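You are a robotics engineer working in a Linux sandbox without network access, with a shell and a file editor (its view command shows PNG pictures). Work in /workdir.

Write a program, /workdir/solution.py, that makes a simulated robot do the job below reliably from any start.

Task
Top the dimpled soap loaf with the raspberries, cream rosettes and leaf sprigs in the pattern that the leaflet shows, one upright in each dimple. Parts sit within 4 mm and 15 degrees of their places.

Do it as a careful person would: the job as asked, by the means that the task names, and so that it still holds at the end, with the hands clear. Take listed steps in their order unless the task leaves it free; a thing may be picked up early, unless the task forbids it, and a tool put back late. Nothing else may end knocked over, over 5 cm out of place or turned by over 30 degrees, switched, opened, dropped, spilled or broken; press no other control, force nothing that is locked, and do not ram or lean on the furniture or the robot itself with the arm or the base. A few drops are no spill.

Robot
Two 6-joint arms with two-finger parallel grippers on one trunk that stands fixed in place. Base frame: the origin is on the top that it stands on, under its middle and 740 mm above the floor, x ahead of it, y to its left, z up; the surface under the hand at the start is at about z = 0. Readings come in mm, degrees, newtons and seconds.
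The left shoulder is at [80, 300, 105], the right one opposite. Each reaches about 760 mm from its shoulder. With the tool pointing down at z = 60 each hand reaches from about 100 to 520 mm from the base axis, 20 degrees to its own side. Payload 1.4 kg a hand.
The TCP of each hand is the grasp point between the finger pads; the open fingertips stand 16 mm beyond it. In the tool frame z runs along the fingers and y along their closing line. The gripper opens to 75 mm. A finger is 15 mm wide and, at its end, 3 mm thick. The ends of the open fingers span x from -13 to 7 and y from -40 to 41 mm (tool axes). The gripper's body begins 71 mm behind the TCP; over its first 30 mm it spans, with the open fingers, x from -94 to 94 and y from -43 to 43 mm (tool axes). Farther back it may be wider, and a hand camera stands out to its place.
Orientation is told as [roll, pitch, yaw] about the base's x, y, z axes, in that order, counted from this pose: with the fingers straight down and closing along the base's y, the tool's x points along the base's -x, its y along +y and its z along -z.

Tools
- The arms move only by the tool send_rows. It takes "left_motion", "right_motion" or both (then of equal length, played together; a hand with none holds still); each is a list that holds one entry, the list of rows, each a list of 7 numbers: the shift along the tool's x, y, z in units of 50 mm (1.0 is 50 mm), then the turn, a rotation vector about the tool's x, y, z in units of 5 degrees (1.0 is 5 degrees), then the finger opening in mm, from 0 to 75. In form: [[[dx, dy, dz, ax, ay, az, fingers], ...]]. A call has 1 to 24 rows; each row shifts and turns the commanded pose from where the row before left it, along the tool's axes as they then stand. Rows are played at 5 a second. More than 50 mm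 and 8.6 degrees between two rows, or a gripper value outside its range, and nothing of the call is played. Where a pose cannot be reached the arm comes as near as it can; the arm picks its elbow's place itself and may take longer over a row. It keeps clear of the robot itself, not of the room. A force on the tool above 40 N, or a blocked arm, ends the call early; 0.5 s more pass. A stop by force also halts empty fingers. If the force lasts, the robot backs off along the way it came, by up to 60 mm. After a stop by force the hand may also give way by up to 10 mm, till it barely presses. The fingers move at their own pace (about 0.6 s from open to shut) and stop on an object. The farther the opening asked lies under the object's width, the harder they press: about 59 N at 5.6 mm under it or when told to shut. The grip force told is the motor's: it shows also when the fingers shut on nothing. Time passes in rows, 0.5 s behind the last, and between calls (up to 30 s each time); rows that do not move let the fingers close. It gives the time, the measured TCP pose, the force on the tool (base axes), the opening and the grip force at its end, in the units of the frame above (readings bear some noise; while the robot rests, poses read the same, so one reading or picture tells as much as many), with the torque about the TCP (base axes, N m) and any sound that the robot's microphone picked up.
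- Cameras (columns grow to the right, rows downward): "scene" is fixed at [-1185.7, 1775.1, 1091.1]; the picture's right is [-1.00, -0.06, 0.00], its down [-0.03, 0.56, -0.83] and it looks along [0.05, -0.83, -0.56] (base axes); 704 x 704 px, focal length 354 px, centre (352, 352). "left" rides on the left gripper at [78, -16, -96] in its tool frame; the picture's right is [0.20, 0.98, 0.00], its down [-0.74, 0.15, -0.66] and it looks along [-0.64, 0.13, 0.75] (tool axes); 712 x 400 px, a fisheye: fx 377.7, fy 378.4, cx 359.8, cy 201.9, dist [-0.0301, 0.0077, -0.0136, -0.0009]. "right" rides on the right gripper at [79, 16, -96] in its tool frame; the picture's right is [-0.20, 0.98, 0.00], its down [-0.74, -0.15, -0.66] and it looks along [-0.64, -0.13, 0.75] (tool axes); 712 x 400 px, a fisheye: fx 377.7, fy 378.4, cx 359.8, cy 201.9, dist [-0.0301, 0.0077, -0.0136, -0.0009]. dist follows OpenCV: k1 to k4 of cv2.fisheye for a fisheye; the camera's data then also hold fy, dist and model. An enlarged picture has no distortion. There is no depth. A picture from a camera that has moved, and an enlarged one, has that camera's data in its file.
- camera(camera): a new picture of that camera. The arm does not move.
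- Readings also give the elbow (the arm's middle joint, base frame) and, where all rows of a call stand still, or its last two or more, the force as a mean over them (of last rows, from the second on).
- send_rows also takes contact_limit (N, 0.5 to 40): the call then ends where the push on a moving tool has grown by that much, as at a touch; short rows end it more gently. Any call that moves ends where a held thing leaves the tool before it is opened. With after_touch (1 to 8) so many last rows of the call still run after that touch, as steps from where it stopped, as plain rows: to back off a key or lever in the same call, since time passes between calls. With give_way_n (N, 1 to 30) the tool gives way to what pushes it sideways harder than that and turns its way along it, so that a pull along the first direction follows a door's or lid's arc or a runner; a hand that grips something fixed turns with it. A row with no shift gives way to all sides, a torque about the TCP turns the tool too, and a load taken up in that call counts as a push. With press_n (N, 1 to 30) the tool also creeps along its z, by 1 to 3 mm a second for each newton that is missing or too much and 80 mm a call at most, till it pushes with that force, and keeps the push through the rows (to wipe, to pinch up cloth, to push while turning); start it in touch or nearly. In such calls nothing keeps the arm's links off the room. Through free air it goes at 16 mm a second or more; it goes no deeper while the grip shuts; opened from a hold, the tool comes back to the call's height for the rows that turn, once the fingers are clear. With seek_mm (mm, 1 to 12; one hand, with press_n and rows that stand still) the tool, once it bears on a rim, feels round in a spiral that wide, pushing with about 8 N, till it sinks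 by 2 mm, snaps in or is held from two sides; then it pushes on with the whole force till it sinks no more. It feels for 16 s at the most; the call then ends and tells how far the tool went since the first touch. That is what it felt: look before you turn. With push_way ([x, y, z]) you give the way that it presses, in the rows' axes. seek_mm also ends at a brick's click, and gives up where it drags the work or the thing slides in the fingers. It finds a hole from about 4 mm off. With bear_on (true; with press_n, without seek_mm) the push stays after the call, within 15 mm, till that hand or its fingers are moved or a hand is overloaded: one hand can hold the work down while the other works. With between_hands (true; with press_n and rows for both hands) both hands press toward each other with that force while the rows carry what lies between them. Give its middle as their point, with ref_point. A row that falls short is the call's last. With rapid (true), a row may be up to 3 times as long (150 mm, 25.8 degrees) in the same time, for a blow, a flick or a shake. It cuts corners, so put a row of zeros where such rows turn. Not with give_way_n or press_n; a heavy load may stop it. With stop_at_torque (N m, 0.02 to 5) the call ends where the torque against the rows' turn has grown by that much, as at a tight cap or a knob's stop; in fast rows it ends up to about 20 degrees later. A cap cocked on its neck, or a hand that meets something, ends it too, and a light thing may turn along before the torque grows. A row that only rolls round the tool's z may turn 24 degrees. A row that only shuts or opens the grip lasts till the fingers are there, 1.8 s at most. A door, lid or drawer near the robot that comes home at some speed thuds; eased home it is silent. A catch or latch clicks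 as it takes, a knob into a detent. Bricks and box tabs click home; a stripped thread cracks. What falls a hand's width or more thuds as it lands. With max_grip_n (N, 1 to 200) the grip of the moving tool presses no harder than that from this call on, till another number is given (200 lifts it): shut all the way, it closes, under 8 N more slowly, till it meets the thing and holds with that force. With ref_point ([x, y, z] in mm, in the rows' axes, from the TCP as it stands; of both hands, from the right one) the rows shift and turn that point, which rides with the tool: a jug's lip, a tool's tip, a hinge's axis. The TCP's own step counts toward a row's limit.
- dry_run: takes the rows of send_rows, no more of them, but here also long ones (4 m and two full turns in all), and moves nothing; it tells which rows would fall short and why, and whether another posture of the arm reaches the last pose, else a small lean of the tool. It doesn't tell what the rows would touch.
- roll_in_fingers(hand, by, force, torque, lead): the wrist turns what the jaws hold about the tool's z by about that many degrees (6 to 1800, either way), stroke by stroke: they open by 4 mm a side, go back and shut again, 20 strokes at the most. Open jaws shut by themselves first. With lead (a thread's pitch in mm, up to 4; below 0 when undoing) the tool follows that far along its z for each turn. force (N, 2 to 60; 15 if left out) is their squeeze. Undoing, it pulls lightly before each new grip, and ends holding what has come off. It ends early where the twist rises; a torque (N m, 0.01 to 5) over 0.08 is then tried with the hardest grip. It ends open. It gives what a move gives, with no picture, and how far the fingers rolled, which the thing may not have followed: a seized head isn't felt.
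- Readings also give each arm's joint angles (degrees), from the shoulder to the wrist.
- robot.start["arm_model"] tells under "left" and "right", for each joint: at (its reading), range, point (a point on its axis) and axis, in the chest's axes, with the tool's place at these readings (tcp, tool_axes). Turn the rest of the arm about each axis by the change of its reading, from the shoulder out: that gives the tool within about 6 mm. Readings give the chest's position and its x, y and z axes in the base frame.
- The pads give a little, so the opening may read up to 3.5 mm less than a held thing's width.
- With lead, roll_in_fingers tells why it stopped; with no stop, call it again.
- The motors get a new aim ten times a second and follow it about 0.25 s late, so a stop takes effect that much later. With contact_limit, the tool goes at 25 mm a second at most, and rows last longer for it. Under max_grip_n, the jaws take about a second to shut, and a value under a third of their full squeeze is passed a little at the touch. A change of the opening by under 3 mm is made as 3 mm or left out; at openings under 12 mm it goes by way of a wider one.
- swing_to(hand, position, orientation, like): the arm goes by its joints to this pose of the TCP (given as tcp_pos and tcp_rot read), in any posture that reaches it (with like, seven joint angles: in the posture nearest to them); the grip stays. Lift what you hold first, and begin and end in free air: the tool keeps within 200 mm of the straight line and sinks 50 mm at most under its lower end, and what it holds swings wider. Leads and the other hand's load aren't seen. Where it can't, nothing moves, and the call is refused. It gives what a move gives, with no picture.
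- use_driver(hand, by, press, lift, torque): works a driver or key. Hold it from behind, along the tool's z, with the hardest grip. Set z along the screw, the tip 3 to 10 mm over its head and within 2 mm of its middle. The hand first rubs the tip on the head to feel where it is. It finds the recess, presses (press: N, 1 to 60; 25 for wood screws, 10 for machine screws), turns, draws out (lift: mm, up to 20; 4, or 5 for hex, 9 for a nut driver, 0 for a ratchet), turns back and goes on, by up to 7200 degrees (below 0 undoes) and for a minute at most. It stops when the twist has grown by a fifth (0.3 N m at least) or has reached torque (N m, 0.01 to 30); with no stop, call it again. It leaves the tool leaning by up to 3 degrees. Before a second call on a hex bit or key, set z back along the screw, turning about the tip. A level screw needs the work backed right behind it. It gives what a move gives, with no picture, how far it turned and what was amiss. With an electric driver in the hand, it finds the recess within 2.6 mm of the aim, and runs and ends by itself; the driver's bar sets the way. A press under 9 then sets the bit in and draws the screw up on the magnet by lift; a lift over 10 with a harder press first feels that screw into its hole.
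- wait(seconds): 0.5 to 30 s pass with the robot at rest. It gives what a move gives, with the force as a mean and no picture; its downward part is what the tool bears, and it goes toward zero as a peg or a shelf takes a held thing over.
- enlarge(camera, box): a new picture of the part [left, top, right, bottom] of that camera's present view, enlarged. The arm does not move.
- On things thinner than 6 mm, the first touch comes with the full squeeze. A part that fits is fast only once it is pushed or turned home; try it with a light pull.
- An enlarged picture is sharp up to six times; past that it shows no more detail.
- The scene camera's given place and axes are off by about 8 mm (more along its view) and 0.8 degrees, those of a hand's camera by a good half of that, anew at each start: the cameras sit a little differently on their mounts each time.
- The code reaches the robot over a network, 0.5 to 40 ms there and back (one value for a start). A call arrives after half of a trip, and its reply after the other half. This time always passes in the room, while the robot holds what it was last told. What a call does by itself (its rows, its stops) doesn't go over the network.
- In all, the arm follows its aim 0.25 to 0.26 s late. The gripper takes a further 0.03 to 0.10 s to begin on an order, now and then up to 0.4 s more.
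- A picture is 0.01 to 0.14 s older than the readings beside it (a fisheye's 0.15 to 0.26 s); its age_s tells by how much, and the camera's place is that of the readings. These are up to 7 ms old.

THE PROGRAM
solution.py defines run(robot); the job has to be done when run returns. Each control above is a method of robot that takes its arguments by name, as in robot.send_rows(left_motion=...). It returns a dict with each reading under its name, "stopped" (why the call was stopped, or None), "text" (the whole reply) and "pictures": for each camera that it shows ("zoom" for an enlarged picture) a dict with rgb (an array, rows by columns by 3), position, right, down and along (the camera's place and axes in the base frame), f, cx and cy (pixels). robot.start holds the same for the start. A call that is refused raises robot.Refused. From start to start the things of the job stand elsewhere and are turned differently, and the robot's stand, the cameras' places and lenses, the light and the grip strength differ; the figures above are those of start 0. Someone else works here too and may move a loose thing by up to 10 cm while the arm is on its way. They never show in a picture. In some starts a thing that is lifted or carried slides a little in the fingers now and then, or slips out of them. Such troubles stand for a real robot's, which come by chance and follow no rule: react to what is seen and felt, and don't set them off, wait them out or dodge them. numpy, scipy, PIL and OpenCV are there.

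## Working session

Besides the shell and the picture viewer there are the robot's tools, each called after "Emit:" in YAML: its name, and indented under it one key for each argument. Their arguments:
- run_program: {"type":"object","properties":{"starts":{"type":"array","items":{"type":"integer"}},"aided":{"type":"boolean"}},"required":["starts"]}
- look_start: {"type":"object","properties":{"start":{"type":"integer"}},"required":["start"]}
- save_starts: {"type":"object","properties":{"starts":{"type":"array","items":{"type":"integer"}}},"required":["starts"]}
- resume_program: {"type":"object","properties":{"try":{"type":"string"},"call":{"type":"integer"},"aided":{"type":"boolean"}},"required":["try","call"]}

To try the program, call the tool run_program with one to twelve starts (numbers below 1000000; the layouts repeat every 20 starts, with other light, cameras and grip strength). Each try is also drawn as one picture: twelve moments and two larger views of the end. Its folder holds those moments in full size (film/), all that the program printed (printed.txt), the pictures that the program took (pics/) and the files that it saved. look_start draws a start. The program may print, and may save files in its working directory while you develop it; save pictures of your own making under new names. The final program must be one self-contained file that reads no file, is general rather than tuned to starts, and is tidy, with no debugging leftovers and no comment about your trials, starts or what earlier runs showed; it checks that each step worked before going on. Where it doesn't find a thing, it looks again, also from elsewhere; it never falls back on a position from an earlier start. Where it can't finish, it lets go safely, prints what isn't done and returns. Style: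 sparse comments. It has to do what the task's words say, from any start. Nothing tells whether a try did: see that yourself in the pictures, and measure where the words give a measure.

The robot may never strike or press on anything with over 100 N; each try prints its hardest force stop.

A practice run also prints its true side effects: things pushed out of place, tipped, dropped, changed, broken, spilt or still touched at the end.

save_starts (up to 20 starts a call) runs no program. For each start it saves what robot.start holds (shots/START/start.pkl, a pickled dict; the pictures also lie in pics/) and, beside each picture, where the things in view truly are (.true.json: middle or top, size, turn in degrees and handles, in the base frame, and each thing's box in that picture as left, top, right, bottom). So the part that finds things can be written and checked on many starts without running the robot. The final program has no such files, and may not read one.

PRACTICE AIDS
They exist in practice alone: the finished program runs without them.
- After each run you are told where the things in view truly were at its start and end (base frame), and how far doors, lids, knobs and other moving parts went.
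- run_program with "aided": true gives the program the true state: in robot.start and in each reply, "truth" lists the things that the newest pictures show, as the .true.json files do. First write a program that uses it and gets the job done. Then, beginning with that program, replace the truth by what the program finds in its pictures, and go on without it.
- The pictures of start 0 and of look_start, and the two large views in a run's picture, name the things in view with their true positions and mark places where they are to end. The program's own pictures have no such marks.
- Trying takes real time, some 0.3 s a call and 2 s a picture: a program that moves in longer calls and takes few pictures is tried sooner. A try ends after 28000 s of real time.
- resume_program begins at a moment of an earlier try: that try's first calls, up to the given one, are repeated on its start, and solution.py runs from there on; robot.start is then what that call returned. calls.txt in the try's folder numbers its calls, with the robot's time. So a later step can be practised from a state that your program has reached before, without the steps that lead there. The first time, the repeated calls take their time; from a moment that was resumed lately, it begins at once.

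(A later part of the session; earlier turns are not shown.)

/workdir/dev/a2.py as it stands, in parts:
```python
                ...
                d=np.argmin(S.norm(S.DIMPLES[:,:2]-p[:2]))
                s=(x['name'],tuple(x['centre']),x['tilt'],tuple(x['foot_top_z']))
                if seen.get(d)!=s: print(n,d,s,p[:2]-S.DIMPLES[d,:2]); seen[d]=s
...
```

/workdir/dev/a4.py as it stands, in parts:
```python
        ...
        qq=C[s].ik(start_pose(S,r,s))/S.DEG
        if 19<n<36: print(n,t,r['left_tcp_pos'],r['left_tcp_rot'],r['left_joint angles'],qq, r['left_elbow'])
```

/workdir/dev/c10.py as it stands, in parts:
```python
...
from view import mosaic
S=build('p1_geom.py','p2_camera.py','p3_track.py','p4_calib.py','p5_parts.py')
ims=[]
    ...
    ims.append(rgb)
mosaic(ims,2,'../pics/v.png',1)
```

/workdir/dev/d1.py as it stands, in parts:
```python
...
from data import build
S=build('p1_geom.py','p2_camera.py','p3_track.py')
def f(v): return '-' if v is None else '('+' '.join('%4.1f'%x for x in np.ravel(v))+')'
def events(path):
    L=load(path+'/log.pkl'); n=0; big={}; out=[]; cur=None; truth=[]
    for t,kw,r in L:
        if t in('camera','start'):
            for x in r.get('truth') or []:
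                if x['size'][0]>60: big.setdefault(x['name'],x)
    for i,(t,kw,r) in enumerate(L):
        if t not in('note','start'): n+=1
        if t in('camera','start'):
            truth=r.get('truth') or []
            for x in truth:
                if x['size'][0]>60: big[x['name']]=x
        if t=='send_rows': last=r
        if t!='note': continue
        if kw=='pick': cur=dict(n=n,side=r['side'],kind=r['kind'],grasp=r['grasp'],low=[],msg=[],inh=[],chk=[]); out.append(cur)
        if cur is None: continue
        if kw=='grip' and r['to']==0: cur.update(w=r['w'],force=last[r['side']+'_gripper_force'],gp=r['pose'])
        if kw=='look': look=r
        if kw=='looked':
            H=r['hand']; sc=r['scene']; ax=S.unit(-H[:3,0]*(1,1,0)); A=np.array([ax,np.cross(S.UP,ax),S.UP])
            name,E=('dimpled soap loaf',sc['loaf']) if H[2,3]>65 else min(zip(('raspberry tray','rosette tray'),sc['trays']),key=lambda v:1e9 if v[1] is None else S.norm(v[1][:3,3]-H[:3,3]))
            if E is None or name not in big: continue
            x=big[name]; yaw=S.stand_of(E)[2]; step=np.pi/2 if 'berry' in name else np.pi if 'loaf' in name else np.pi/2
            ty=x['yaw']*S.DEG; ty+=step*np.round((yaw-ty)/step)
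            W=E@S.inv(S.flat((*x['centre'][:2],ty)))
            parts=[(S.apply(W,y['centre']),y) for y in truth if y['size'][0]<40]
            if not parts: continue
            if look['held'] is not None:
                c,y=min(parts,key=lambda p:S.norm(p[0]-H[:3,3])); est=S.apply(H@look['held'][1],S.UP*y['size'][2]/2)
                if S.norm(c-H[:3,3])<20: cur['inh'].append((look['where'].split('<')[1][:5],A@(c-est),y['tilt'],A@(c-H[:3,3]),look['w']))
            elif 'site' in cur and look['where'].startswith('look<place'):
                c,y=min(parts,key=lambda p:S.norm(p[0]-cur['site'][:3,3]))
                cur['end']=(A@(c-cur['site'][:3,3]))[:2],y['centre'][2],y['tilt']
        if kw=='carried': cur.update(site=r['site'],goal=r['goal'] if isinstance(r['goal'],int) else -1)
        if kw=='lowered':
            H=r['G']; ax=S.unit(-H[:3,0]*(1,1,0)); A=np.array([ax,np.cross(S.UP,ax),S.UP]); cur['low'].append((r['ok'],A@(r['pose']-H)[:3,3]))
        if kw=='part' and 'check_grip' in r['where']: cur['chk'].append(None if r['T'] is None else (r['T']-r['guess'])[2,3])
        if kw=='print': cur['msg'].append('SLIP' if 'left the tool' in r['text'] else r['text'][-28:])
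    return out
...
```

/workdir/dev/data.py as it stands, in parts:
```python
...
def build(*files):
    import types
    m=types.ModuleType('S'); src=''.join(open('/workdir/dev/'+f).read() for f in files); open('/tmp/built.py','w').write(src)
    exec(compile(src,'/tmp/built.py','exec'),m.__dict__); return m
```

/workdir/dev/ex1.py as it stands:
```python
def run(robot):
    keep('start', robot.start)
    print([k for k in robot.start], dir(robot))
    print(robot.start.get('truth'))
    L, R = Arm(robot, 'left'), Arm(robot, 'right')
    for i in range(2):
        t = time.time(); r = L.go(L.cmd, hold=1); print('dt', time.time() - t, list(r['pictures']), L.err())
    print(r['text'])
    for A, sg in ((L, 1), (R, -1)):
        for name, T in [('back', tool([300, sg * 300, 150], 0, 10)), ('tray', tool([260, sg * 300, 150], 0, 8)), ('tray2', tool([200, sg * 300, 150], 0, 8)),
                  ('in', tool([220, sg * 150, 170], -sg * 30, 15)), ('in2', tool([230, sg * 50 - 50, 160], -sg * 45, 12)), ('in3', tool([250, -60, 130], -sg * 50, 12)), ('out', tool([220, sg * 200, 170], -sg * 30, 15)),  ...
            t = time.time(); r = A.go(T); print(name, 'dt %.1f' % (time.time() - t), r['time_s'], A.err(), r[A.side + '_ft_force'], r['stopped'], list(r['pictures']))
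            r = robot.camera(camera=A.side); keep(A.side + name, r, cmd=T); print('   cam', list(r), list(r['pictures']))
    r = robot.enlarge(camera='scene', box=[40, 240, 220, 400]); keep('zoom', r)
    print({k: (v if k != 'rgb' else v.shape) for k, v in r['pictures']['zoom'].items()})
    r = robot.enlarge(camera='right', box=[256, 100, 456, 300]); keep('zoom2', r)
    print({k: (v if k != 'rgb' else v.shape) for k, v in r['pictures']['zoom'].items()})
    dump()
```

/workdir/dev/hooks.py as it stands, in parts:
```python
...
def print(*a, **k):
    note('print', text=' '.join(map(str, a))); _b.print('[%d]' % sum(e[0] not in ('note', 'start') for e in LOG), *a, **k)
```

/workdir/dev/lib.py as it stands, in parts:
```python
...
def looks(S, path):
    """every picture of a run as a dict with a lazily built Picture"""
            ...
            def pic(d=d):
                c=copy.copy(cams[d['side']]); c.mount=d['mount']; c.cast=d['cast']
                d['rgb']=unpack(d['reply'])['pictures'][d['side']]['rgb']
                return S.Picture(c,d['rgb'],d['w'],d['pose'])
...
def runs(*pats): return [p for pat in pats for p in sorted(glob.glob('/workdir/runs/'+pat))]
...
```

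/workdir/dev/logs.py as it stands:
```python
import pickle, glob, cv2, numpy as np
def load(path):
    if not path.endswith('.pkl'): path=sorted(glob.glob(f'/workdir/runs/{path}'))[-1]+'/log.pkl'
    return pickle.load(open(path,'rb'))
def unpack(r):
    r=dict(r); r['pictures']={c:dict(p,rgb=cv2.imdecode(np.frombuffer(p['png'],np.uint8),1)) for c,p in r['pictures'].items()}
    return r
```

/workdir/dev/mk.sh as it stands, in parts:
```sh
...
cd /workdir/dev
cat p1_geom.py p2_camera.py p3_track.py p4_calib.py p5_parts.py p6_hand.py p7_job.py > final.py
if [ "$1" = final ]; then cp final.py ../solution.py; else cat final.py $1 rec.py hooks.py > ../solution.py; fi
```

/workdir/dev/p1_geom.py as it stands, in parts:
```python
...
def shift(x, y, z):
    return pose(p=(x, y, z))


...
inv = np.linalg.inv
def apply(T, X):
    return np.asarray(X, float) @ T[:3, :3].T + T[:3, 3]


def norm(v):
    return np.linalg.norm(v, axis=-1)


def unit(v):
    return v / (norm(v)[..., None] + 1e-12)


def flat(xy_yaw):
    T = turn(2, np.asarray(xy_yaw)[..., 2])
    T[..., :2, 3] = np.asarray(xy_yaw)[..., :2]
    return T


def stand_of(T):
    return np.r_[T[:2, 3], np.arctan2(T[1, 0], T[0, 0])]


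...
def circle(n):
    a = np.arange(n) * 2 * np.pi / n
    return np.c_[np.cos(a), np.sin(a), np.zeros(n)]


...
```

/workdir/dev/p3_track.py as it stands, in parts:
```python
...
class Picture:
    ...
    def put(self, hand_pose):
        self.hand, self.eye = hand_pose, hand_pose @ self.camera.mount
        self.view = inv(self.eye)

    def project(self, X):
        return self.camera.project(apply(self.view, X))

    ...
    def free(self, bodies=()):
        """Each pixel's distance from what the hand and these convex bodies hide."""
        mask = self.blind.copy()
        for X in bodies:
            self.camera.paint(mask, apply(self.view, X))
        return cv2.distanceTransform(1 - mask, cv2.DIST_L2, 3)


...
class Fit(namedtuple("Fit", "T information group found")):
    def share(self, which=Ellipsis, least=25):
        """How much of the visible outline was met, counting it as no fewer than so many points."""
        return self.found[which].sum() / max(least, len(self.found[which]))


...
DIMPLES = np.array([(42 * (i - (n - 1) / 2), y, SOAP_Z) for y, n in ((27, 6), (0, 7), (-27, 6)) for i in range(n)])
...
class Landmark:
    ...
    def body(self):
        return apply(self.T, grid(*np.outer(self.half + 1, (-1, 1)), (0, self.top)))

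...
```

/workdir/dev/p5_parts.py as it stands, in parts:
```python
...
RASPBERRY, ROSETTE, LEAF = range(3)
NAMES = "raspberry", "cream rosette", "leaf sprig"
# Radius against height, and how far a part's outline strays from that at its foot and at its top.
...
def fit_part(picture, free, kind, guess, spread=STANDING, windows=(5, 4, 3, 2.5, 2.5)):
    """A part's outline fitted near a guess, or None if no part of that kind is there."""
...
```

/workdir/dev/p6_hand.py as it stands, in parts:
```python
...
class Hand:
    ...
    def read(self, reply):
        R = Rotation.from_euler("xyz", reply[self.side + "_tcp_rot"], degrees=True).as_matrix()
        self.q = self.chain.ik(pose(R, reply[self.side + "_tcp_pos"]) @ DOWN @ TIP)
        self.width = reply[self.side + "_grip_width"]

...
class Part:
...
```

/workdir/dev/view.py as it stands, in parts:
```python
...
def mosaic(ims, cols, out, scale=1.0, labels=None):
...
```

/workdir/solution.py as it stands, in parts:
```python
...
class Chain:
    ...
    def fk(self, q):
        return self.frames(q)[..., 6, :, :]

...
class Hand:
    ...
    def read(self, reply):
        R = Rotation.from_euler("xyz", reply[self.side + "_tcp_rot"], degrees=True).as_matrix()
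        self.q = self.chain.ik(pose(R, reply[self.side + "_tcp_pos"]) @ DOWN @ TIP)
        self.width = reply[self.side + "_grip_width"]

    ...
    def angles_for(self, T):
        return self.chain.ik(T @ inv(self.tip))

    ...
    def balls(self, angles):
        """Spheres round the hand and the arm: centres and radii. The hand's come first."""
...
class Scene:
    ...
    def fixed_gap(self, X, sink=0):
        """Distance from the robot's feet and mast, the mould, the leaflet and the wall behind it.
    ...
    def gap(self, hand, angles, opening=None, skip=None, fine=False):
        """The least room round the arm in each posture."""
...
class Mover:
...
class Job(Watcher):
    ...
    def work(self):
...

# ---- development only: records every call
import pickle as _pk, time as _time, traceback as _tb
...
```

View /workdir/pics/v.png

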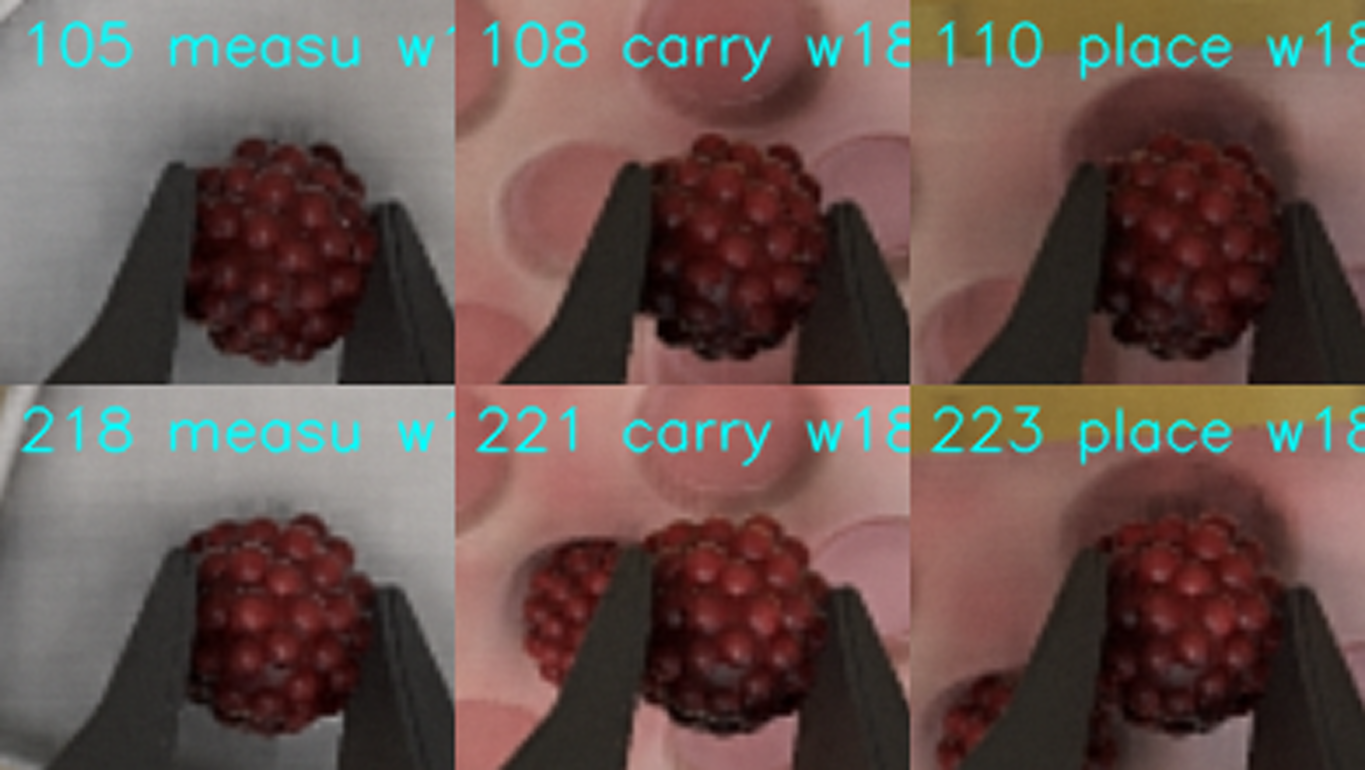

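```bash
cd /workdir/dev; cat > e1.py <<'E'
"""z offset of loaf / tray frames, from standing parts with known xy"""
from lib import *
S=build('p1_geom.py','p2_camera.py','p3_track.py','p4_calib.py','p5_parts.py','p6_hand.py')
rows=[]
K={'raspberry embed':0,'cream rosette':1,'leaf sprig':2}
for path in runs('012_start[257]'):
  for d in looks(S,path):
    lk=[r for k,r in d['after'] if k=='looked']
    if not lk or d['held'] is not None or not d['truth']: continue
    lk=lk[0]; pic=None
    for name,tn,E,step in (('loaf','dimpled soap loaf',lk['scene']['loaf'],np.pi),('tray0','raspberry tray',lk['scene']['trays'][0],np.pi/2),('tray1','rosette tray',lk['scene']['trays'][1],np.pi/2)):
        if not lk['shows'] or lk['shows'][-1]!=name or tn not in d['known']: continue
        x=d['known'][tn]; ty=x['yaw']*S.DEG; ty+=step*np.round((S.stand_of(E)[2]-ty)/step); W=E@S.inv(S.flat((*x['centre'][:2],ty)))
        if pic is None: pic=d['pic'](); pic.put(lk['hand'])
        ps=[(K[y['name']],S.apply(W,y['centre']),y) for y in d['truth'] if y['name'] in K]
        for k,c,y in ps:
            z=73 if name=='loaf' else 4
            if y['tilt']>1 or abs(y['foot_top_z'][0]-z)>0.5 or S.norm(c-E[:3,3])>170: continue
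            T=S.shift(c[0],c[1],z); V=c-pic.eye[:3,3]
            if S.norm(V)>220: continue
            others=[S.Part(k2,S.shift(c2[0],c2[1],z)).body() for k2,c2,y2 in ps if y2 is not y and S.norm(c2-c)<70 and S.norm(c2-pic.eye[:3,3])<S.norm(V)]
            fit=S.fit_part(pic,pic.free(others),k,T)
            if fit is None or fit.share(least=40)<0.7: continue
            e=(fit.T-T)[:2,3]; u=S.unit(V[:2])
            rows.append((int(path.split('start')[1]),name=='loaf',k,S.norm(V[:2])/-V[2],e@u,e@[-u[1],u[0]],S.norm(V)))
rows=np.array(rows,float); np.save('/tmp/e1.npy',rows)
for loaf in(0,1):
  for k in range(3):
    for lo,hi in((0,.4),(.4,.8),(.8,1.5)):
        r=rows[(rows[:,1]==loaf)&(rows[:,2]==k)&(rows[:,3]>lo)&(rows[:,3]<=hi)]
        if len(r): print('loaf' if loaf else 'tray',k,'tan %.2f n %d along %.2f sd %.2f across %.2f sd %.2f'%(r[:,3].mean(),len(r),np.median(r[:,4]),r[:,4].std(),np.median(r[:,5]),r[:,5].std()))
E
time python e1.py; python - <<'E'
import json,glob
d=json.load(open(sorted(glob.glob('/workdir/shots/0/pics/*scene.true.json'))[0]))
print([ {k:v for k,v in x.items() if k!='box'} for x in (d if isinstance(d,list) else d['things']) if x['size'][0]>60])
E
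```

```text
tray 0 tan 0.31 n 7 along -0.47 sd 0.57 across -1.34 sd 0.24
tray 0 tan 0.61 n 65 along 0.05 sd 0.54 across -0.58 sd 0.37
tray 0 tan 0.97 n 45 along 0.14 sd 0.53 across -0.29 sd 0.41
tray 1 tan 0.67 n 16 along -0.01 sd 0.60 across 0.21 sd 0.36
tray 1 tan 1.19 n 31 along 0.29 sd 0.44 across -0.32 sd 0.65
tray 2 tan 0.75 n 2 along -0.50 sd 0.34 across -0.49 sd 0.15
tray 2 tan 1.18 n 37 along -0.39 sd 0.71 across -0.08 sd 0.35
loaf 0 tan 0.29 n 5 along 0.43 sd 0.71 across -0.06 sd 0.56
loaf 0 tan 0.64 n 55 along 1.79 sd 0.85 across -0.00 sd 0.62
loaf 0 tan 1.11 n 83 along 2.32 sd 1.13 across 0.07 sd 0.76
loaf 1 tan 0.24 n 3 along 0.42 sd 0.68 across -0.32 sd 0.38
loaf 1 tan 0.61 n 17 along 1.12 sd 0.91 across 0.02 sd 0.62
loaf 1 tan 1.10 n 25 along 1.80 sd 0.89 across 0.49 sd 0.51
loaf 2 tan 0.52 n 1 along 0.31 sd 0.00 across 0.28 sd 0.00
loaf 2 tan 1.21 n 3 along 1.51 sd 1.31 across -0.02 sd 0.61
[{'name': 'dimpled soap loaf', 'centre': [247.0, -66.0, 44.0], 'size': [332.0, 108.0, 87.0], 'yaw': 110.0, 'tilt': 0, 'foot_top_z': [0.0, 87.0]}]
real	0m8.756s
user	0m8.583s
sys	0m0.368s
```

```bash
cd /workdir/dev; python - <<'E'
from lib import *; from view import mosaic
S=build('p1_geom.py','p2_camera.py','p3_track.py')
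ims=[];names=[]
for d in looks(S,runs('012_start5')[0]):
    if d['where'].startswith('look<place') and d['held'] is None and 440<d['n']<570:
        lk=[r for k,r in d['after'] if k=='looked'][0]
        p=d['pic'](); p.put(lk['hand']); im=cv2.resize(d['rgb'],None,fx=3,fy=3,interpolation=cv2.INTER_CUBIC)
        X=S.apply(lk['scene']['loaf'],(S.DIMPLES[:,None]+13.1*S.circle(16)).reshape(-1,3))
        for u in p.project(X): cv2.circle(im,tuple(np.round(u*3+1).astype(int)),1,(0,255,255),-1)
        ims.append(im[:700,600:1500]); names.append(d['n'])
mosaic(ims[:4],2,'../pics/v.png',1,names)
E
```

```text
(no output)
```

View /workdir/pics/v.png

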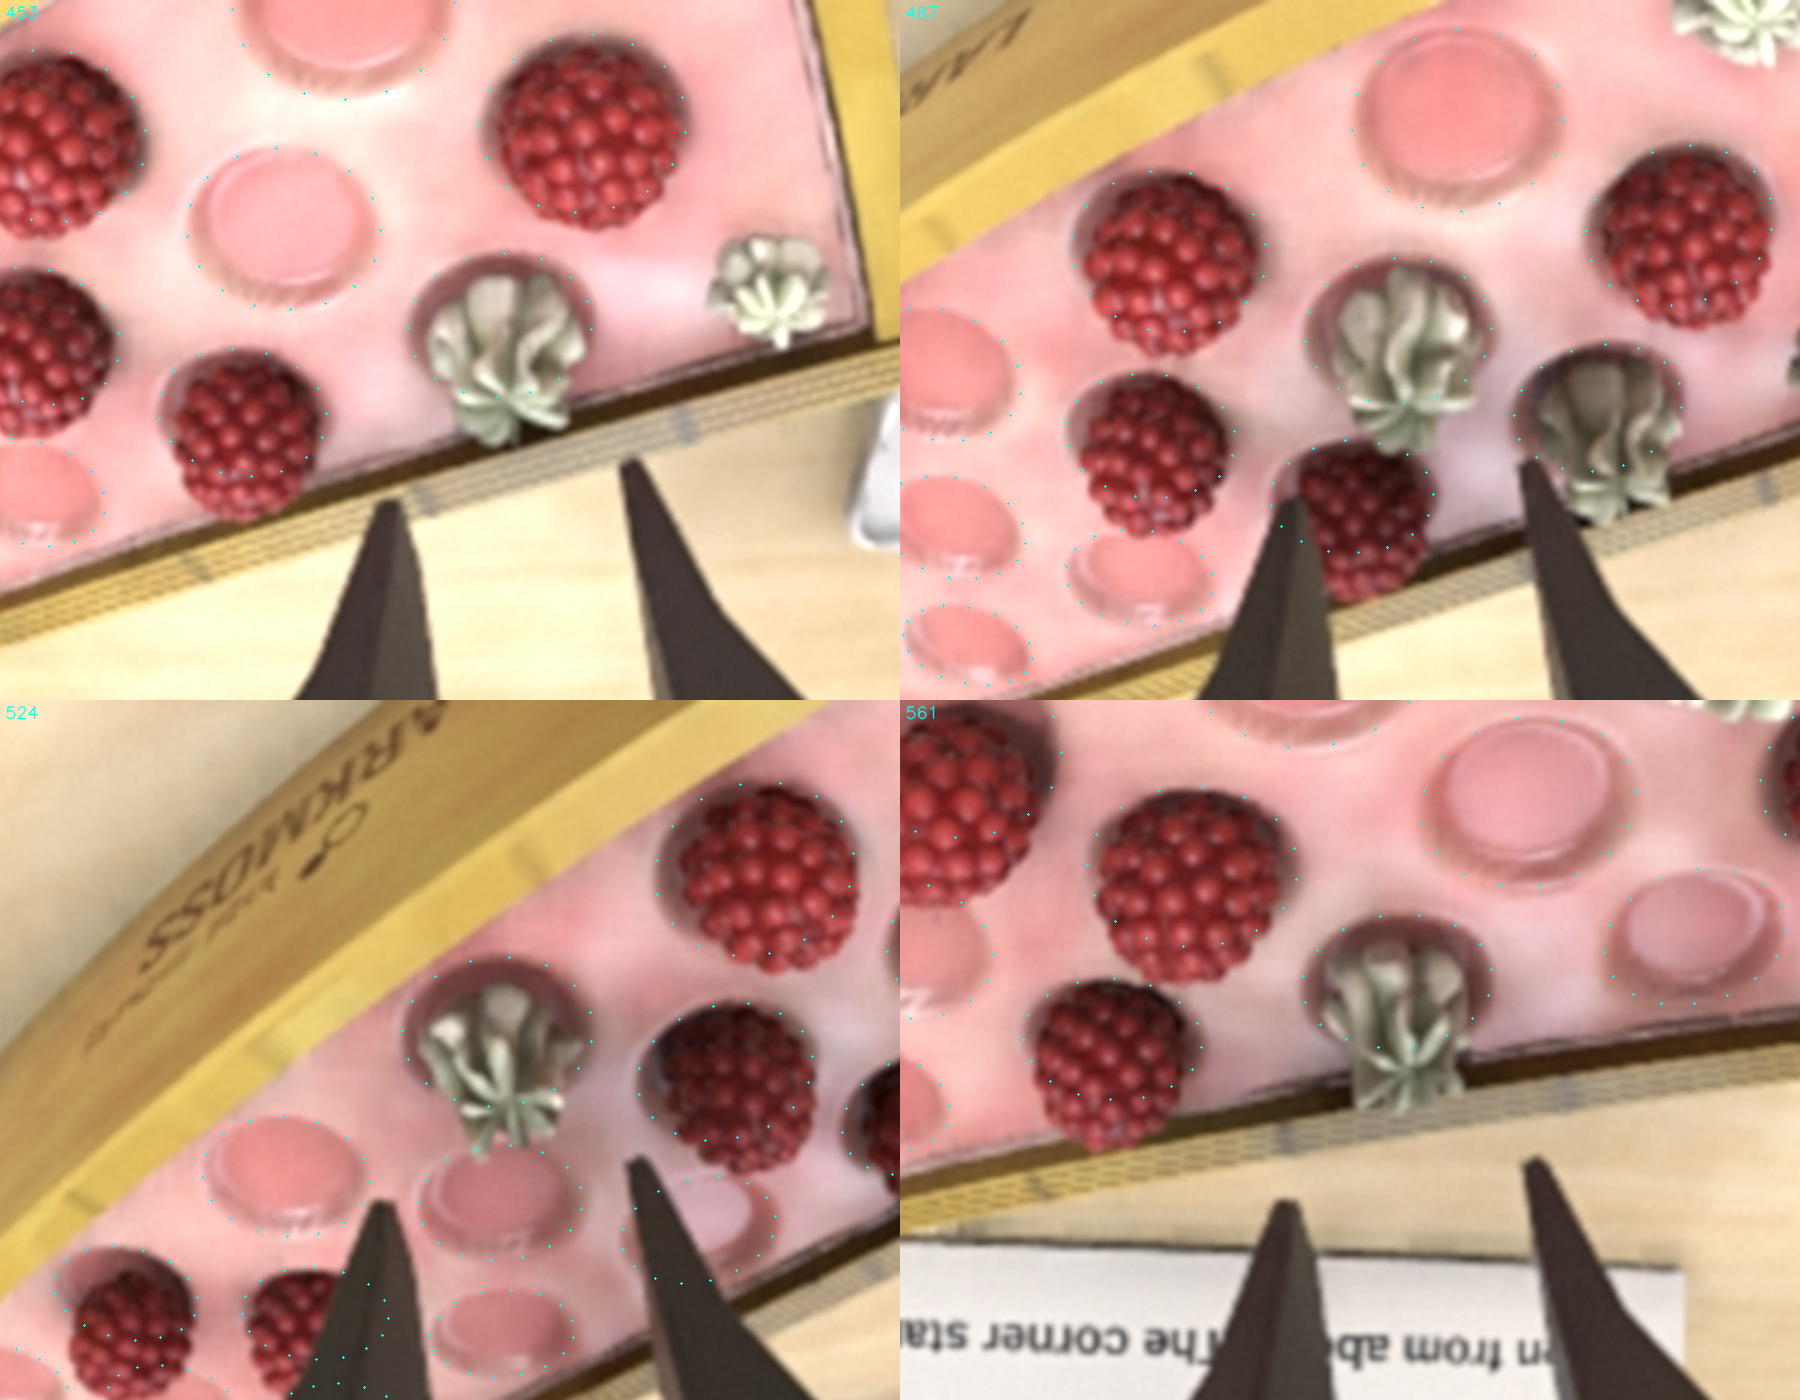

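```bash
cd /workdir/dev; cat > a1.py <<'E'
"""call trace: a1.py RUN from to"""
import sys; from logs import *; from d1 import f,S
L=load(sys.argv[1]); n=0
for t,kw,r in L:
    if t not in('note','start'): n+=1
    if t=='send_rows': last=r
    if not int(sys.argv[2])<=n<=int(sys.argv[3]) or t!='note': continue
    w=r.get('where','').replace('<advance','')[:34]
    if kw=='move':
        g=r['goal']; print(n,r['side'][0],w,f(r['pose'][:3,3]),'miss '+f((r['pose']-g)[:3,3]) if g.ndim==2 else '','F',f(last[r['side']+'_ft_force']),'q',' '.join('%.0f'%v for v in r['q']/S.DEG),'bias',f(r['bias']/S.DEG))
    elif kw=='grip': print(n,w,r['to'],r['w'],f(r['pose'][:3,3]))
    elif kw=='look': lk=r
    elif kw=='looked': print(n,'look',lk['where'].split('<')[1],r['shows'],'jump',f((r['hand']-lk['pose'])[:3,3]))
    elif kw=='part': print(n,'  part',w,r['T'] is not None and (f((r['T']-r['guess'])[:3,3]),round(r['share'],2),r['n']))
    elif kw=='pick': print(n,'PICK',r['side'],r['kind'],f(r['T'][:3,3]))
    elif kw=='print': print(n,'>>',r['text'][:90])
E
python a1.py 012_start5 264 280; python a1.py 012_start7 349 366
```

```text
264 recover 29 28.8 (361.6 -140.9 111.6)
264 PICK right 0 (220.5 118.5  4.0)
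265 r travel<pick (220.0 117.9 107.3)  F (-1.2 -6.3 -3.1) q 70 44 28 99 1 -0 bias (-0.1  0.1  0.1 -0.2 -0.2 -0.1)
266 look pick ['tray0'] jump ( 0.2  2.5 -1.6)
266   part locate<pick ('( 0.0  0.0 -0.0)', np.float64(1.0), 69)
267 r reach<pick (219.4 117.3 46.6) miss (-2.5 -0.8 -0.9) F (-1.6 -5.1 -1.7) q 70 40 49 83 1 -0 bias ( 0.1  0.0  0.3 -0.2 -0.1 -0.0)
268 look pick ['tray0'] jump ( 0.6  0.2  0.1)
268   part locate<pick ('( 0.0  0.0  0.0)', np.float64(0.95), 74)
269 r reach<pick (222.3 117.8 37.1) miss ( 0.3 -0.9  1.6) F (-0.9  1.1  0.1) q 70 40 51 80 1 -1 bias ( 0.0 -0.1  0.3 -0.2 -0.1 -0.0)
270 r reach<pick (222.2 118.1 11.7) miss ( 0.1 -0.6  0.2) F ( 0.3 -0.6 -0.4) q 70 41 55 75 1 -0 bias ( 0.0 -0.2  0.4 -0.2 -0.0 -0.0)
271 pick 0 14.7 (223.8 120.1 16.9)
272 look measure_grip ['tray0'] jump (-1.0  0.4 -0.3)
272   part locate<measure_grip<pick ('( 0.6  1.5  0.0)', np.float64(0.55), 42)
273 >> the right hand was stopped: stopped in row 4 (right hand): the held thing left the tool; t
274 recover 29 29.0 (223.4 121.6 37.7)
276 r travel<park<employ<survey<find_par (209.6 -400.6 144.7)  F ( 0.6 -0.7  0.1) q -34 -23 101 91 -2 -9 bias (-0.0 -0.2  0.4 -0.2 -0.0  0.0)
277 l survey<find_parts (270.0 273.1 173.7)  F (-0.4 -0.4  0.4) q -14 -29 100 94 3 78 bias ( 0.1 -0.4  0.5 -0.1 -0.1 -0.1)
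278 look survey ['tray0'] jump ( 0.4  0.2  0.2)
279 l travel<park<employ<survey<find_par (210.2 401.3 143.9)  F (-0.1 -0.9 -0.5) q 35 -23 101 93 1 7 bias ( 0.2 -0.3  0.5 -0.1  0.1  0.1)
280 r survey<find_parts (290.1 -364.6 154.5)  F ( 0.4  0.0  0.7) q -56 -1 107 90 -57 13 bias (-0.1 -0.1  0.3 -0.1 -0.0 -0.1)
349 look survey [] jump ( 0.0  0.0  0.0)
349 PICK left 0 (257.8 214.3 -0.0)
350 r travel<park<employ<pick (212.4 -398.8 145.0)  F ( 0.3  1.7 -0.8) q -34 -22 99 88 -3 -13 bias (-0.1  0.6 -1.0 -0.1 -0.5 -0.0)
351 l travel<pick (257.8 213.8 119.8)  F (-2.5  1.3 -1.7) q -24 -3 91 91 0 -3 bias (-0.0  0.0 -0.0  0.1 -0.0 -0.1)
352 look pick ['tray0', 'loaf'] jump (-1.3  1.4  4.8)
352   part locate<pick ('( 0.0 -0.0  0.0)', np.float64(1.0), 70)
353 l reach<pick (260.9 217.4 42.6) miss (-0.0  1.2  0.1) F ( 0.7 -0.3  1.0) q -23 1 107 72 1 -1 bias ( 0.0 -0.1  0.0  0.1 -0.1 -0.1)
354 look pick ['tray0'] jump (-0.4 -3.0 -4.6)
354   part locate<pick ('( 0.0  0.0  0.0)', np.float64(1.0), 69)
355 l reach<pick (259.2 213.5 30.7) miss ( 0.3  0.0  0.2) F ( 0.3 -0.2  0.9) q -23 0 108 70 1 -2 bias ( 0.0 -0.0  0.0  0.1 -0.1 -0.2)
356 l reach<pick (258.4 212.8  6.4) miss (-0.5 -0.6 -0.1) F (-2.5  1.2 -0.1) q -23 2 112 64 1 -2 bias (-0.1 -0.1  0.1  0.1 -0.1 -0.1)
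357 pick 0 20.0 (257.6 213.2  5.0)
358 look measure_grip ['tray0'] jump ( 0.3 -0.0 -0.6)
358   part locate<measure_grip<pick ('(-0.1  0.1  0.0)', np.float64(0.95), 40)
359 l pick (259.0 212.8 32.3) miss ( 1.2 -0.4 -0.1) F (-0.5  0.4 -0.7) q -23 1 108 71 1 -1 bias (-0.1  0.0 -0.0  0.1 -0.1 -0.1)
360 l travel<carry<place (132.8 90.2 120.5)  F ( 0.5  0.7  0.1) q -60 -6 94 92 1 -62 bias (-0.1  0.1 -0.1  0.1  0.0 -0.1)
361 look carry ['tray0', 'loaf'] jump (-0.9  0.1  0.7)
361   part check_grip<carry<place ('(-0.6  0.2  0.7)', np.float64(0.97), 39)
362 l reach<place (133.4 92.2 88.3) miss (-0.2  0.5 -0.1) F ( 0.9 -1.1  0.6) q -59 -7 102 84 2 -61 bias (-0.0  0.0 -0.1  0.1  0.0 -0.1)
363 look place ['loaf'] jump ( 0.9 -0.1 -0.1)
363   part check_grip<place ('(-0.5  0.1  0.7)', np.float64(1.0), 39)
364 l reach<lower<place (133.4 92.8 82.7) miss (-0.2  1.1 -1.7) F (-1.0  2.6 -1.4) q -59 -7 103 83 2 -61 bias ( 0.0  0.1  0.1  0.1  0.0 -0.2)
365 l reach<lower<place (134.1 91.1 84.3) miss ( 0.5 -0.6 -0.1) F (-1.1  0.7 -1.2) q -59 -7 103 83 2 -61 bias ( 0.0  0.1  0.0  0.0  0.0 -0.1)
366 l reach<lower<place (133.6 91.2 84.2) miss ( 0.0 -0.4 -0.2) F ( 0.1 -0.2  0.6) q -60 -7 103 83 2 -61 bias ( 0.0  0.2  0.0  0.0  0.0 -0.1)
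```

```bash
cd /workdir/dev; python - <<'E'
from d1 import *
for path in sorted(glob.glob('/workdir/runs/012_start*')+glob.glob('/workdir/runs/009_start[01]')):
    L=load(path+'/log.pkl'); n=0; out=[]
    for t,kw,r in L:
        if t not in('note','start'): n+=1
        if t=='send_rows': prev,last=(last if n>1 else r),r
        if t=='note' and kw=='pick': pk=r
        if t=='note' and kw=='grip' and r['to']==0:
            s=r['side']; d=np.subtract(last[s+'_tcp_pos'],prev[s+'_tcp_pos'])
            out.append('%d %s z%.1f d%s e%d w%.1f'%(n,'RWL'[pk['kind']],r['pose'][2,3]-d[2]-pk['T'][2,3],f(d),last[s+'_joint angles'][3],r['w']))
    print(path); print(' | '.join(out))
E
```

```text
/workdir/runs/009_start0
96 R z6.8 d( 0.5  0.1 -0.5) e66 w19.9 | 112 R z6.4 d(-0.2  0.2 -0.9) e141 w18.7 | 128 R z6.6 d(-1.1 -0.2 -1.2) e142 w19.5 | 145 R z6.3 d(-0.6  0.2 -1.1) e140 w18.7 | 161 R z6.7 d(-1.0  0.0 -1.9) e124 w18.1 | 180 R z6.4 d( 0.6  0.3  1.6) e122 w17.0 | 199 R z5.4 d( 0.9  0.8  1.6) e118 w18.5 | 218 R z7.4 d( 0.2  0.0  0.1) e140 w18.3 | 238 W z7.7 d( 0.4  0.4  0.9) e139 w19.7 | 254 W z6.3 d( 0.5 -0.4  0.0) e136 w20.4 | 272 W z6.5 d( 0.5  0.2  0.3) e135 w19.5 | 287 W z6.6 d(-1.1  0.6 -1.9) e133 w20.4 | 303 W z6.8 d( 1.1 -1.3  1.0) e143 w19.3 | 318 W z6.5 d(-0.7  0.3 -1.4) e144 w20.4 | 334 L z6.0 d( 1.1 -0.6  0.6) e126 w19.9 | 351 L z6.2 d( 0.0  0.7  0.0) e123 w18.9 | 366 L z6.3 d(-1.1  0.4 -2.0) e116 w19.9 | 383 L z5.7 d(-0.8  0.3 -0.3) e116 w18.9 | 401 L z7.2 d( 0.1 -0.2  0.3) e114 w18.9
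/workdir/runs/009_start1
99 R z6.6 d(-0.2 -0.6  0.7) e142 w20.0 | 115 R z6.0 d(-0.8  1.0 -1.2) e135 w18.7 | 134 R z6.2 d( 0.0 -0.8  0.2) e136 w19.8 | 153 R z7.3 d( 0.5  0.7 -0.2) e134 w18.1 | 160 R z6.7 d(-0.5  0.3 -1.4) e126 w19.8 | 179 R z7.0 d( 0.2  0.1  1.6) e126 w17.3 | 197 R z7.1 d( 0.1  0.0  0.0) e133 w18.7 | 217 R z7.2 d( 0.5  0.6  1.2) e143 w19.2 | 226 R z7.5 d( 0.0 -0.1  0.1) e143 w18.7 | 245 R z5.9 d( 0.2  0.3  0.2) e143 w19.2 | 263 W z6.0 d( 0.0 -0.1  0.0) e136 w20.6 | 280 W z6.8 d(-1.0 -0.1  0.3) e142 w20.2 | 299 W z6.6 d( 1.4  0.4  1.3) e134 w19.2 | 318 W z7.8 d( 0.0 -0.2  0.3) e114 w19.8 | 325 W z7.0 d(-0.3  0.2 -2.0) e143 w20.2 | 345 W z5.8 d(-0.4 -0.6  0.0) e114 w19.5 | 363 W z6.9 d( 1.1 -0.3  1.9) e143 w18.9 | 383 L z6.5 d(-0.4  0.0 -0.1) e137 w18.7 | 401 L z6.3 d(-0.2  0.1 -0.1) e126 w20.3 | 418 L z6.0 d( 0.1  0.0 -1.0) e124 w18.9 | 437 L z5.4 d( 0.6  1.4  1.8) e115 w19.8 | 454 L z6.0 d( 1.2  0.2  0.1) e113 w19.8
/workdir/runs/012_start2
82 R z6.5 d(-0.5 -0.4 -0.5) e141 w18.8 | 104 R z6.2 d(-0.4  0.3 -0.7) e137 w18.8 | 127 R z6.4 d(-0.1  0.0  0.0) e134 w18.8 | 150 R z6.9 d(-0.3  0.4 -1.1) e133 w18.8 | 186 R z6.3 d(-0.3 -0.3 -1.5) e127 w19.8 | 217 R z6.7 d(-0.5  0.5 -1.0) e126 w18.5 | 250 R z5.7 d( 0.7  0.4 -0.4) e119 w18.8 | 284 R z6.4 d(-0.2  0.3  0.1) e145 w19.8 | 305 W z9.7 d(-0.3 -0.6  0.4) e54 w19.8 | 326 W z6.4 d(-0.4  0.2 -1.4) e63 w19.8 | 359 W z7.8 d( 0.1  0.6 -0.9) e140 w19.8 | 385 W z8.2 d( 0.1 -0.1 -1.6) e134 w19.1 | 405 W z6.2 d(-1.3 -0.8 -1.3) e138 w19.8 | 449 W z8.0 d( 0.1 -0.9 -1.3) e130 w19.1 | 483 L z8.0 d( 0.7  0.2 -1.2) e62 w20.1 | 518 L z9.3 d(-0.5 -0.2 -1.8) e137 w19.8 | 556 L z6.9 d( 0.0 -0.8 -0.2) e136 w19.8 | 581 L z8.0 d(-1.4 -0.2 -1.7) e125 w18.8
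/workdir/runs/012_start5
99 R z9.3 d( 0.3  0.2  1.1) e80 w17.8 | 117 R z6.4 d( 0.1 -0.5  1.2) e78 w18.6 | 137 R z8.5 d( 0.2  1.9  1.1) e75 w17.4 | 181 R z6.7 d( 0.3  0.3 -0.9) e79 w18.7 | 206 R z7.4 d(-0.4  0.0 -0.5) e92 w19.7 | 223 R z7.7 d( 0.1  1.8  2.1) e91 w17.3 | 238 R z7.7 d(-0.5  0.0 -1.4) e94 w18.7 | 271 R z7.9 d( 1.8  1.6  5.0) e68 w14.7 | 292 R z6.5 d(-0.3 -1.0 -2.3) e67 w18.9 | 328 R z8.0 d(-0.4  0.3 -0.4) e88 w18.2 | 358 R z7.2 d(-0.4  0.0  0.0) e101 w17.9 | 395 R z7.4 d(-0.1  1.4 -0.9) e139 w18.9 | 424 W z7.1 d( 1.6  0.0  2.7) e78 w18.4 | 463 W z7.9 d( 0.2  0.1  0.2) e65 w18.2 | 497 W z6.9 d( 1.7  0.4 -0.2) e63 w20.0 | 533 W z8.4 d( 0.6 -0.6 -0.7) e71 w19.2 | 570 W z9.4 d( 0.7 -0.3 -0.9) e71 w18.2 | 622 W z8.5 d( 2.0 -0.5  1.3) e65 w18.7 | 663 L z7.5 d( 1.3 -0.4  2.5) e59 w18.9 | 685 L z10.2 d( 0.4 -0.3 -0.8) e72 w18.9 | 712 L z9.6 d(-0.9  0.5 -0.1) e54 w19.8 | 733 L z8.5 d( 2.1 -0.7  2.5) e48 w19.8 | 776 L z8.9 d( 1.3 -0.1  3.5) e50 w17.8
/workdir/runs/012_start7
81 R z8.1 d(-1.1 -0.1 -0.9) e139 w19.4 | 95 R z6.7 d(-0.1 -0.4 -0.3) e140 w18.6 | 121 R z7.5 d(-0.6  0.0  0.7) e139 w17.7 | 172 R z6.6 d(-1.1 -0.7 -1.4) e136 w19.7 | 221 R z6.5 d(-0.2 -0.7  0.0) e135 w18.3 | 255 R z6.6 d( 0.0  0.5 -0.4) e133 w18.8 | 300 R z7.5 d(-0.2  0.8 -0.9) e134 w18.3 | 357 R z6.4 d(-0.8  0.4 -1.4) e126 w20.0 | 409 R z6.9 d(-1.2 -1.0 -1.5) e124 w20.3 | 452 R z5.8 d( 0.0 -0.1  0.0) e144 w18.8 | 505 W z10.0 d( 0.2  0.0 -1.8) e60 w19.4 | 540 W z8.3 d( 0.3 -0.8 -0.3) e57 w18.8 | 582 W z10.1 d(-0.5  0.0 -1.2) e55 w18.3 | 646 W z7.1 d( 0.2  0.8  0.0) e144 w19.1 | 704 W z7.9 d(-0.4  0.5 -1.9) e143 w18.8 | 764 W z6.0 d( 2.1  1.0  0.1) e131 w20.0 | 865 W z6.9 d(-0.7 -0.5 -0.4) e146 w18.8
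/workdir/runs/012_start9
76 R z8.1 d( 0.3  0.2  0.1) e142 w17.8 | 92 R z8.1 d( 0.0 -0.3  0.0) e142 w17.4 | 113 R z8.6 d( 0.1 -0.4 -0.9) e142 w18.1 | 138 R z8.0 d(-0.4  0.9 -0.6) e141 w18.5 | 159 R z8.5 d(-0.3  0.0 -0.4) e141 w17.8 | 179 R z9.2 d( 1.5 -0.1  2.0) e140 w16.3
```

```bash
cd /workdir/dev; cut -c1-110 ../runs/012_start2/printed.txt; cut -c1-110 ../runs/012_start7/printed.txt; python a1.py 012_start2 571 590 | cut -c1-170
```

```text
[509] the part isn't seen in its place
[548] the part isn't seen in its place
[571] the right hand finds no clear way
[571] the right hand finds no clear way
[583] the right hand finds no clear way
[583] the right hand finds no clear way
[583] the right hand finds no clear way
[583] the right hand finds no clear way
[585] real 1816 s, cpu 59 s, 1628 entries
[83] the left hand was stopped: stopped in row 5 (left hand): the held thing left the tool; the commanded pose
[141] the left hand was stopped: stopped in row 4 (left hand): the held thing left the tool; the commanded pos
[224] the left hand was stopped: stopped in row 11 (left hand): the held thing left the tool; the commanded po
[508] the left hand was stopped: stopped in row 19 (left hand): the held thing left the tool; the commanded po
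[542] the left hand was stopped: stopped in row 5 (left hand): the held thing left the tool; the commanded pos
[612] the right arm fell short
[649] the right arm fell short
[810] a cream rosette is not where it was
[837] a cream rosette is not where it was
[868] the right arm fell short
[924] a cream rosette is not where it was
[955] a cream rosette is not where it was
[984] a cream rosette is not where it was
[985] real 3937 s, cpu 214 s, 2620 entries
571 recover 29 29.7 (190.3 90.8 114.3)
571 PICK right 2 (299.0 -216.6  4.0)
571 >> the right hand finds no clear way
571 PICK right 2 (299.0 -216.6  4.0)
571 >> the right hand finds no clear way
571 PICK right 2 (299.0 -216.6  4.0)
573 r travel<pick (300.9 -216.9 120.5)  F ( 1.7  0.7  2.3) q 20 -4 90 81 -6 -28 bias (-0.1 -0.4  1.0 -0.5 -0.2 -0.1)
574 look pick ['tray1'] jump (-1.2  0.4 -0.5)
574   part locate<pick ('(-0.0 -0.0  0.0)', np.float64(0.94), 82)
575 r reach<pick (300.4 -216.2 48.9) miss ( 1.9  0.7  1.4) F ( 0.2  0.0  0.4) q 21 -2 105 65 -5 -27 bias (-0.3 -0.3  0.8 -0.3 -0.4 -0.3)
576 look pick ['tray1'] jump ( 0.7 -0.3 -0.1)
576   part locate<pick ('( 0.0  0.0  0.0)', np.float64(0.93), 87)
577 r reach<pick (300.1 -216.8 35.9) miss ( 1.7  0.2  0.4) F ( 1.9 -1.0  0.6) q 21 -1 107 62 -5 -27 bias (-0.2 -0.1  0.6 -0.3 -0.3 -0.3)
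578 r reach<pick (300.1 -216.8 35.6) miss ( 1.6  0.3  0.1) F ( 0.8  0.4 -0.4) q 21 -1 108 62 -5 -27 bias (-0.2  0.0  0.5 -0.2 -0.2 -0.3)
579 r reach<pick (299.0 -217.0 35.4) miss ( 0.5  0.1 -0.1) F ( 0.9  0.6 -0.2) q 20 -2 108 62 -6 -27 bias (-0.3  0.1  0.4 -0.2 -0.3 -0.4)
580 r reach<pick (298.9 -216.9 12.0) miss ( 0.5  0.2  0.5) F (-0.3 -0.1  1.6) q 21 0 112 56 -5 -27 bias (-0.3  0.2  0.3 -0.1 -0.4 -0.5)
581 pick 0 18.8 (297.5 -217.2 10.3)
582 look measure_grip ['tray1'] jump ( 0.8  0.0 -0.2)
582   part locate<measure_grip<pick ('(-0.5 -0.6 -0.0)', np.float64(0.91), 32)
583 r pick (298.6 -217.4 38.3) miss ( 0.3 -0.2  0.2) F ( 0.1  0.1 -1.3) q 21 -2 107 63 -5 -27 bias (-0.3  0.3  0.2 -0.1 -0.4 -0.5)
583 >> the right hand finds no clear way
583 >> the right hand finds no clear way
583 >> the right hand finds no clear way
583 >> the right hand finds no clear way
585 r travel<park (211.2 -401.1 144.8)  F (-1.7  0.8 -1.1) q -34 -23 100 86 -3 -8 bias (-0.4  0.3  0.2 -0.2 -0.4 -0.5)
```

```bash
cd /workdir/dev; cat data.py | head -30; cat > replay.py <<'E'
"""re-runs a try's own program on its recorded replies, up to a call"""
from logs import *
import types, os
np.set_printoptions(precision=1,suppress=True,linewidth=190,floatmode='fixed',sign=' ')
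class Stop(BaseException): pass
class Replay:
    class Refused(Exception): pass
    def __init__(s,L,upto): s.calls=[e for e in L if e[0] not in('note','start')]; s.start=unpack(L[0][2]); s.n=0; s.upto=upto
    def __getattr__(s,name):
        def call(**kw):
            if s.n>=min(s.upto,len(s.calls)): raise Stop
            t,k,r=s.calls[s.n]; assert t==name,(s.n,t,name); s.n+=1
            return unpack(r)
        return call
def replay(run,upto,patch=None,src=None):
    path=sorted(glob.glob('/workdir/runs/'+run))[-1]
    src=src or open(path+'/solution.py').read().split('# ---- development only')[0]
    S=types.ModuleType('S'); exec(compile(src,'sol','exec'),S.__dict__)
    robot=Replay(load(path+'/log.pkl'),upto); job=S.Job(robot); S.Stop=Stop; S.robot=robot
    if patch: patch(S,job)
    try: job.work()
    except Stop: pass
    return S,job
E
cat > /tmp/r1.py <<'E'
import sys; sys.path.insert(0,'/workdir/dev')
from replay import *
def patch(S,job):
    old=S.Mover.route
    def route(self,hand,goal,*a):
        w=old(self,hand,goal,*a)
        if w is None and not a:
            rise=self.rise(hand); start=hand.angles_for(rise[0]) if rise else hand.angles
            print(S.robot.n,start/S.DEG,goal/S.DEG,hand.chain.fk(goal)[:3,3]); P=np.linspace(start,goal,24); print(self.scene.gap(hand,P)); print(hand.chain.fk(P)[::3,:3,3].T)
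            c,r=hand.balls(P); print((self.scene.fixed_gap(c)-r).min(0)); print(S.stand_of(self.scene.card.T),S.stand_of(self.scene.loaf.T))
            if S.robot.n>580: raise Stop
        return w
    S.Mover.route=route
replay('012_start2',600,patch)
E
time python /tmp/r1.py
```

```text
from logs import *
import numpy as np
def survey(S, pat):
    """yields dicts: start, side, tag, q, way, w, data, truth"""
    out=[]
    for path in sorted(glob.glob(f'/workdir/runs/{pat}')):
        L=load(path+'/log.pkl'); start=unpack(L[0][2]); st=path.split('/')[-1]; things={}
        for t,kw,r in L:
            if t in('camera','start'):
                for x in r.get('truth',[]): things[(x['name'],tuple(x['centre']))]=x
        for i,(t,kw,r) in enumerate(L):
            if t=='camera':
                k=L[i-1][2]
                out.append(dict(run=st,start=start,side=k['side'],tag=k['tag_'],q=k['q'],way=k['way'],w=k['w'],data=unpack(r)['pictures'][k['side']],truth=r.get('truth'),things=list(things.values())))
    return out
def old(S,pat='004_start*'):
    out=[]
    for path in sorted(glob.glob(f'/workdir/runs/{pat}')):
        L=pickle.load(open(path+'/log.pkl','rb')); start=L[0][1]; prev={}; way={}
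        for t,r,k in L[1:]:
            side=k['side']; rd=k['read']; c=S.Chain(start,side)
            q=c.ik(S.pose(S.Rotation.from_euler('xyz',rd[side+'_tcp_rot'],degrees=True).as_matrix(),rd[side+'_tcp_pos'])@S.DOWN@S.TIP)
            way[side]=np.clip(way.get(side,0)+(q-prev.get(side,q))/(0.15*S.DEG),-1,1); prev[side]=q
            if side in r['pictures']: out.append(dict(run=path.split('/')[-1],start=start,side=side,tag=t,q=q,way=way[side],w=rd[side+'_grip_width'],data=r['pictures'][side],truth=r.get('truth'),things=r.get('truth')))
    return out
def start_pose(S,start,side): return S.pose(S.Rotation.from_euler('xyz',start[side+'_tcp_rot'],degrees=True).as_matrix(),start[side+'_tcp_pos'])@S.DOWN@S.TIP
def build(*files):
    import types
    m=types.ModuleType('S'); src=''.join(open('/workdir/dev/'+f).read() for f in files); open('/tmp/built.py','w').write(src)
    exec(compile(src,'/tmp/built.py','exec'),m.__dict__); return m
the part isn't seen in its place
the part isn't seen in its place
571 [ 70.6  33.1  44.7  93.4   4.6  28.9] [18.7 -4.1 91.6 82.7 -0.7  0.1] [ 299.3 -216.6  119.4]
[19.8 22.0 24.0 25.8 31.9 33.4 36.1 37.2 42.3 32.7 23.8 15.7  8.5  2.0 -3.6 -8.5 -9.7 -8.7 -7.5 -6.1 -4.5 -2.6 -0.6  1.7]
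[[ 190.6  227.8  258.2  281.5  297.6  306.6  308.9  305.0]
 [  91.0   55.8   16.7  -24.9  -67.7 -110.6 -152.4 -191.9]
 [ 119.4  125.4  129.7  132.3  133.0  131.8  128.8  123.8]]
[ -9.7   2.8   5.6  30.2  32.4  57.3  29.8  83.0   7.5  44.8  12.5  20.8  61.4  69.9  62.3  70.0  90.9 107.8 105.8  73.0  25.3 -29.9]
[354.0 206.5  -1.7] [ 188.6   91.0    1.5]
the right hand finds no clear way
571 [ 70.6  33.1  44.7  93.4   4.6  28.9] [17.4 -4.5 91.9 83.6  4.1 28.5] [ 299.3 -216.7  119.4]
[ 19.8  22.0  24.0  25.9  32.0  33.5  36.3  37.3  38.1  28.4  19.5  11.6   4.6  -1.6  -6.8 -11.0 -10.2  -9.1  -7.9  -6.4  -4.7  -2.8  -0.7   1.7]
[[ 190.6  228.6  259.7  283.4  299.6  308.4  310.2  305.5]
 [  91.0   56.0   17.0  -24.7  -67.8 -110.9 -152.8 -192.2]
 [ 119.4  125.5  129.9  132.4  133.2  132.0  128.9  123.8]]
[-11.0  -7.8  11.6  15.3  42.8  46.8  29.8  83.0   4.4  43.9  11.4  18.9  59.8  69.9  62.3  70.0  90.9 107.8 105.8  73.0  25.3 -29.9]
[354.0 206.5  -1.7] [ 188.6   91.0    1.5]
the right hand finds no clear way
583 [ 20.3  -3.3  90.7  85.0  -4.8 -28.0] [ 73.1  25.9  55.3  93.4   7.6  58.3] [ 159.6   73.3  120.2]
[ 2.0  0.9 -0.1 -1.0 -1.8 -0.3  3.4  7.7 12.6 18.2 24.5 31.5 39.1 35.3 35.0 34.5 28.5 27.6 25.7 24.4 18.6 11.3  7.0  6.0]
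[[ 298.7  297.0  291.0  280.2  264.2  242.8  216.0  183.9]
 [-217.3 -181.0 -142.7 -103.1  -63.0  -23.3   15.0   51.0]
 [ 120.2  124.4  127.3  129.0  129.4  128.5  126.3  123.0]]
[ -1.8  32.0   7.3  48.4  23.5  64.6   6.0  51.8  16.0  51.3  16.8  23.3  64.7  51.4  54.7  73.4 103.3 119.7 119.7  77.5  28.6 -29.9]
[354.0 206.4  -1.7] [ 188.6   91.0    1.5]
real	0m28.906s
user	0m32.138s
sys	0m0.356s
```

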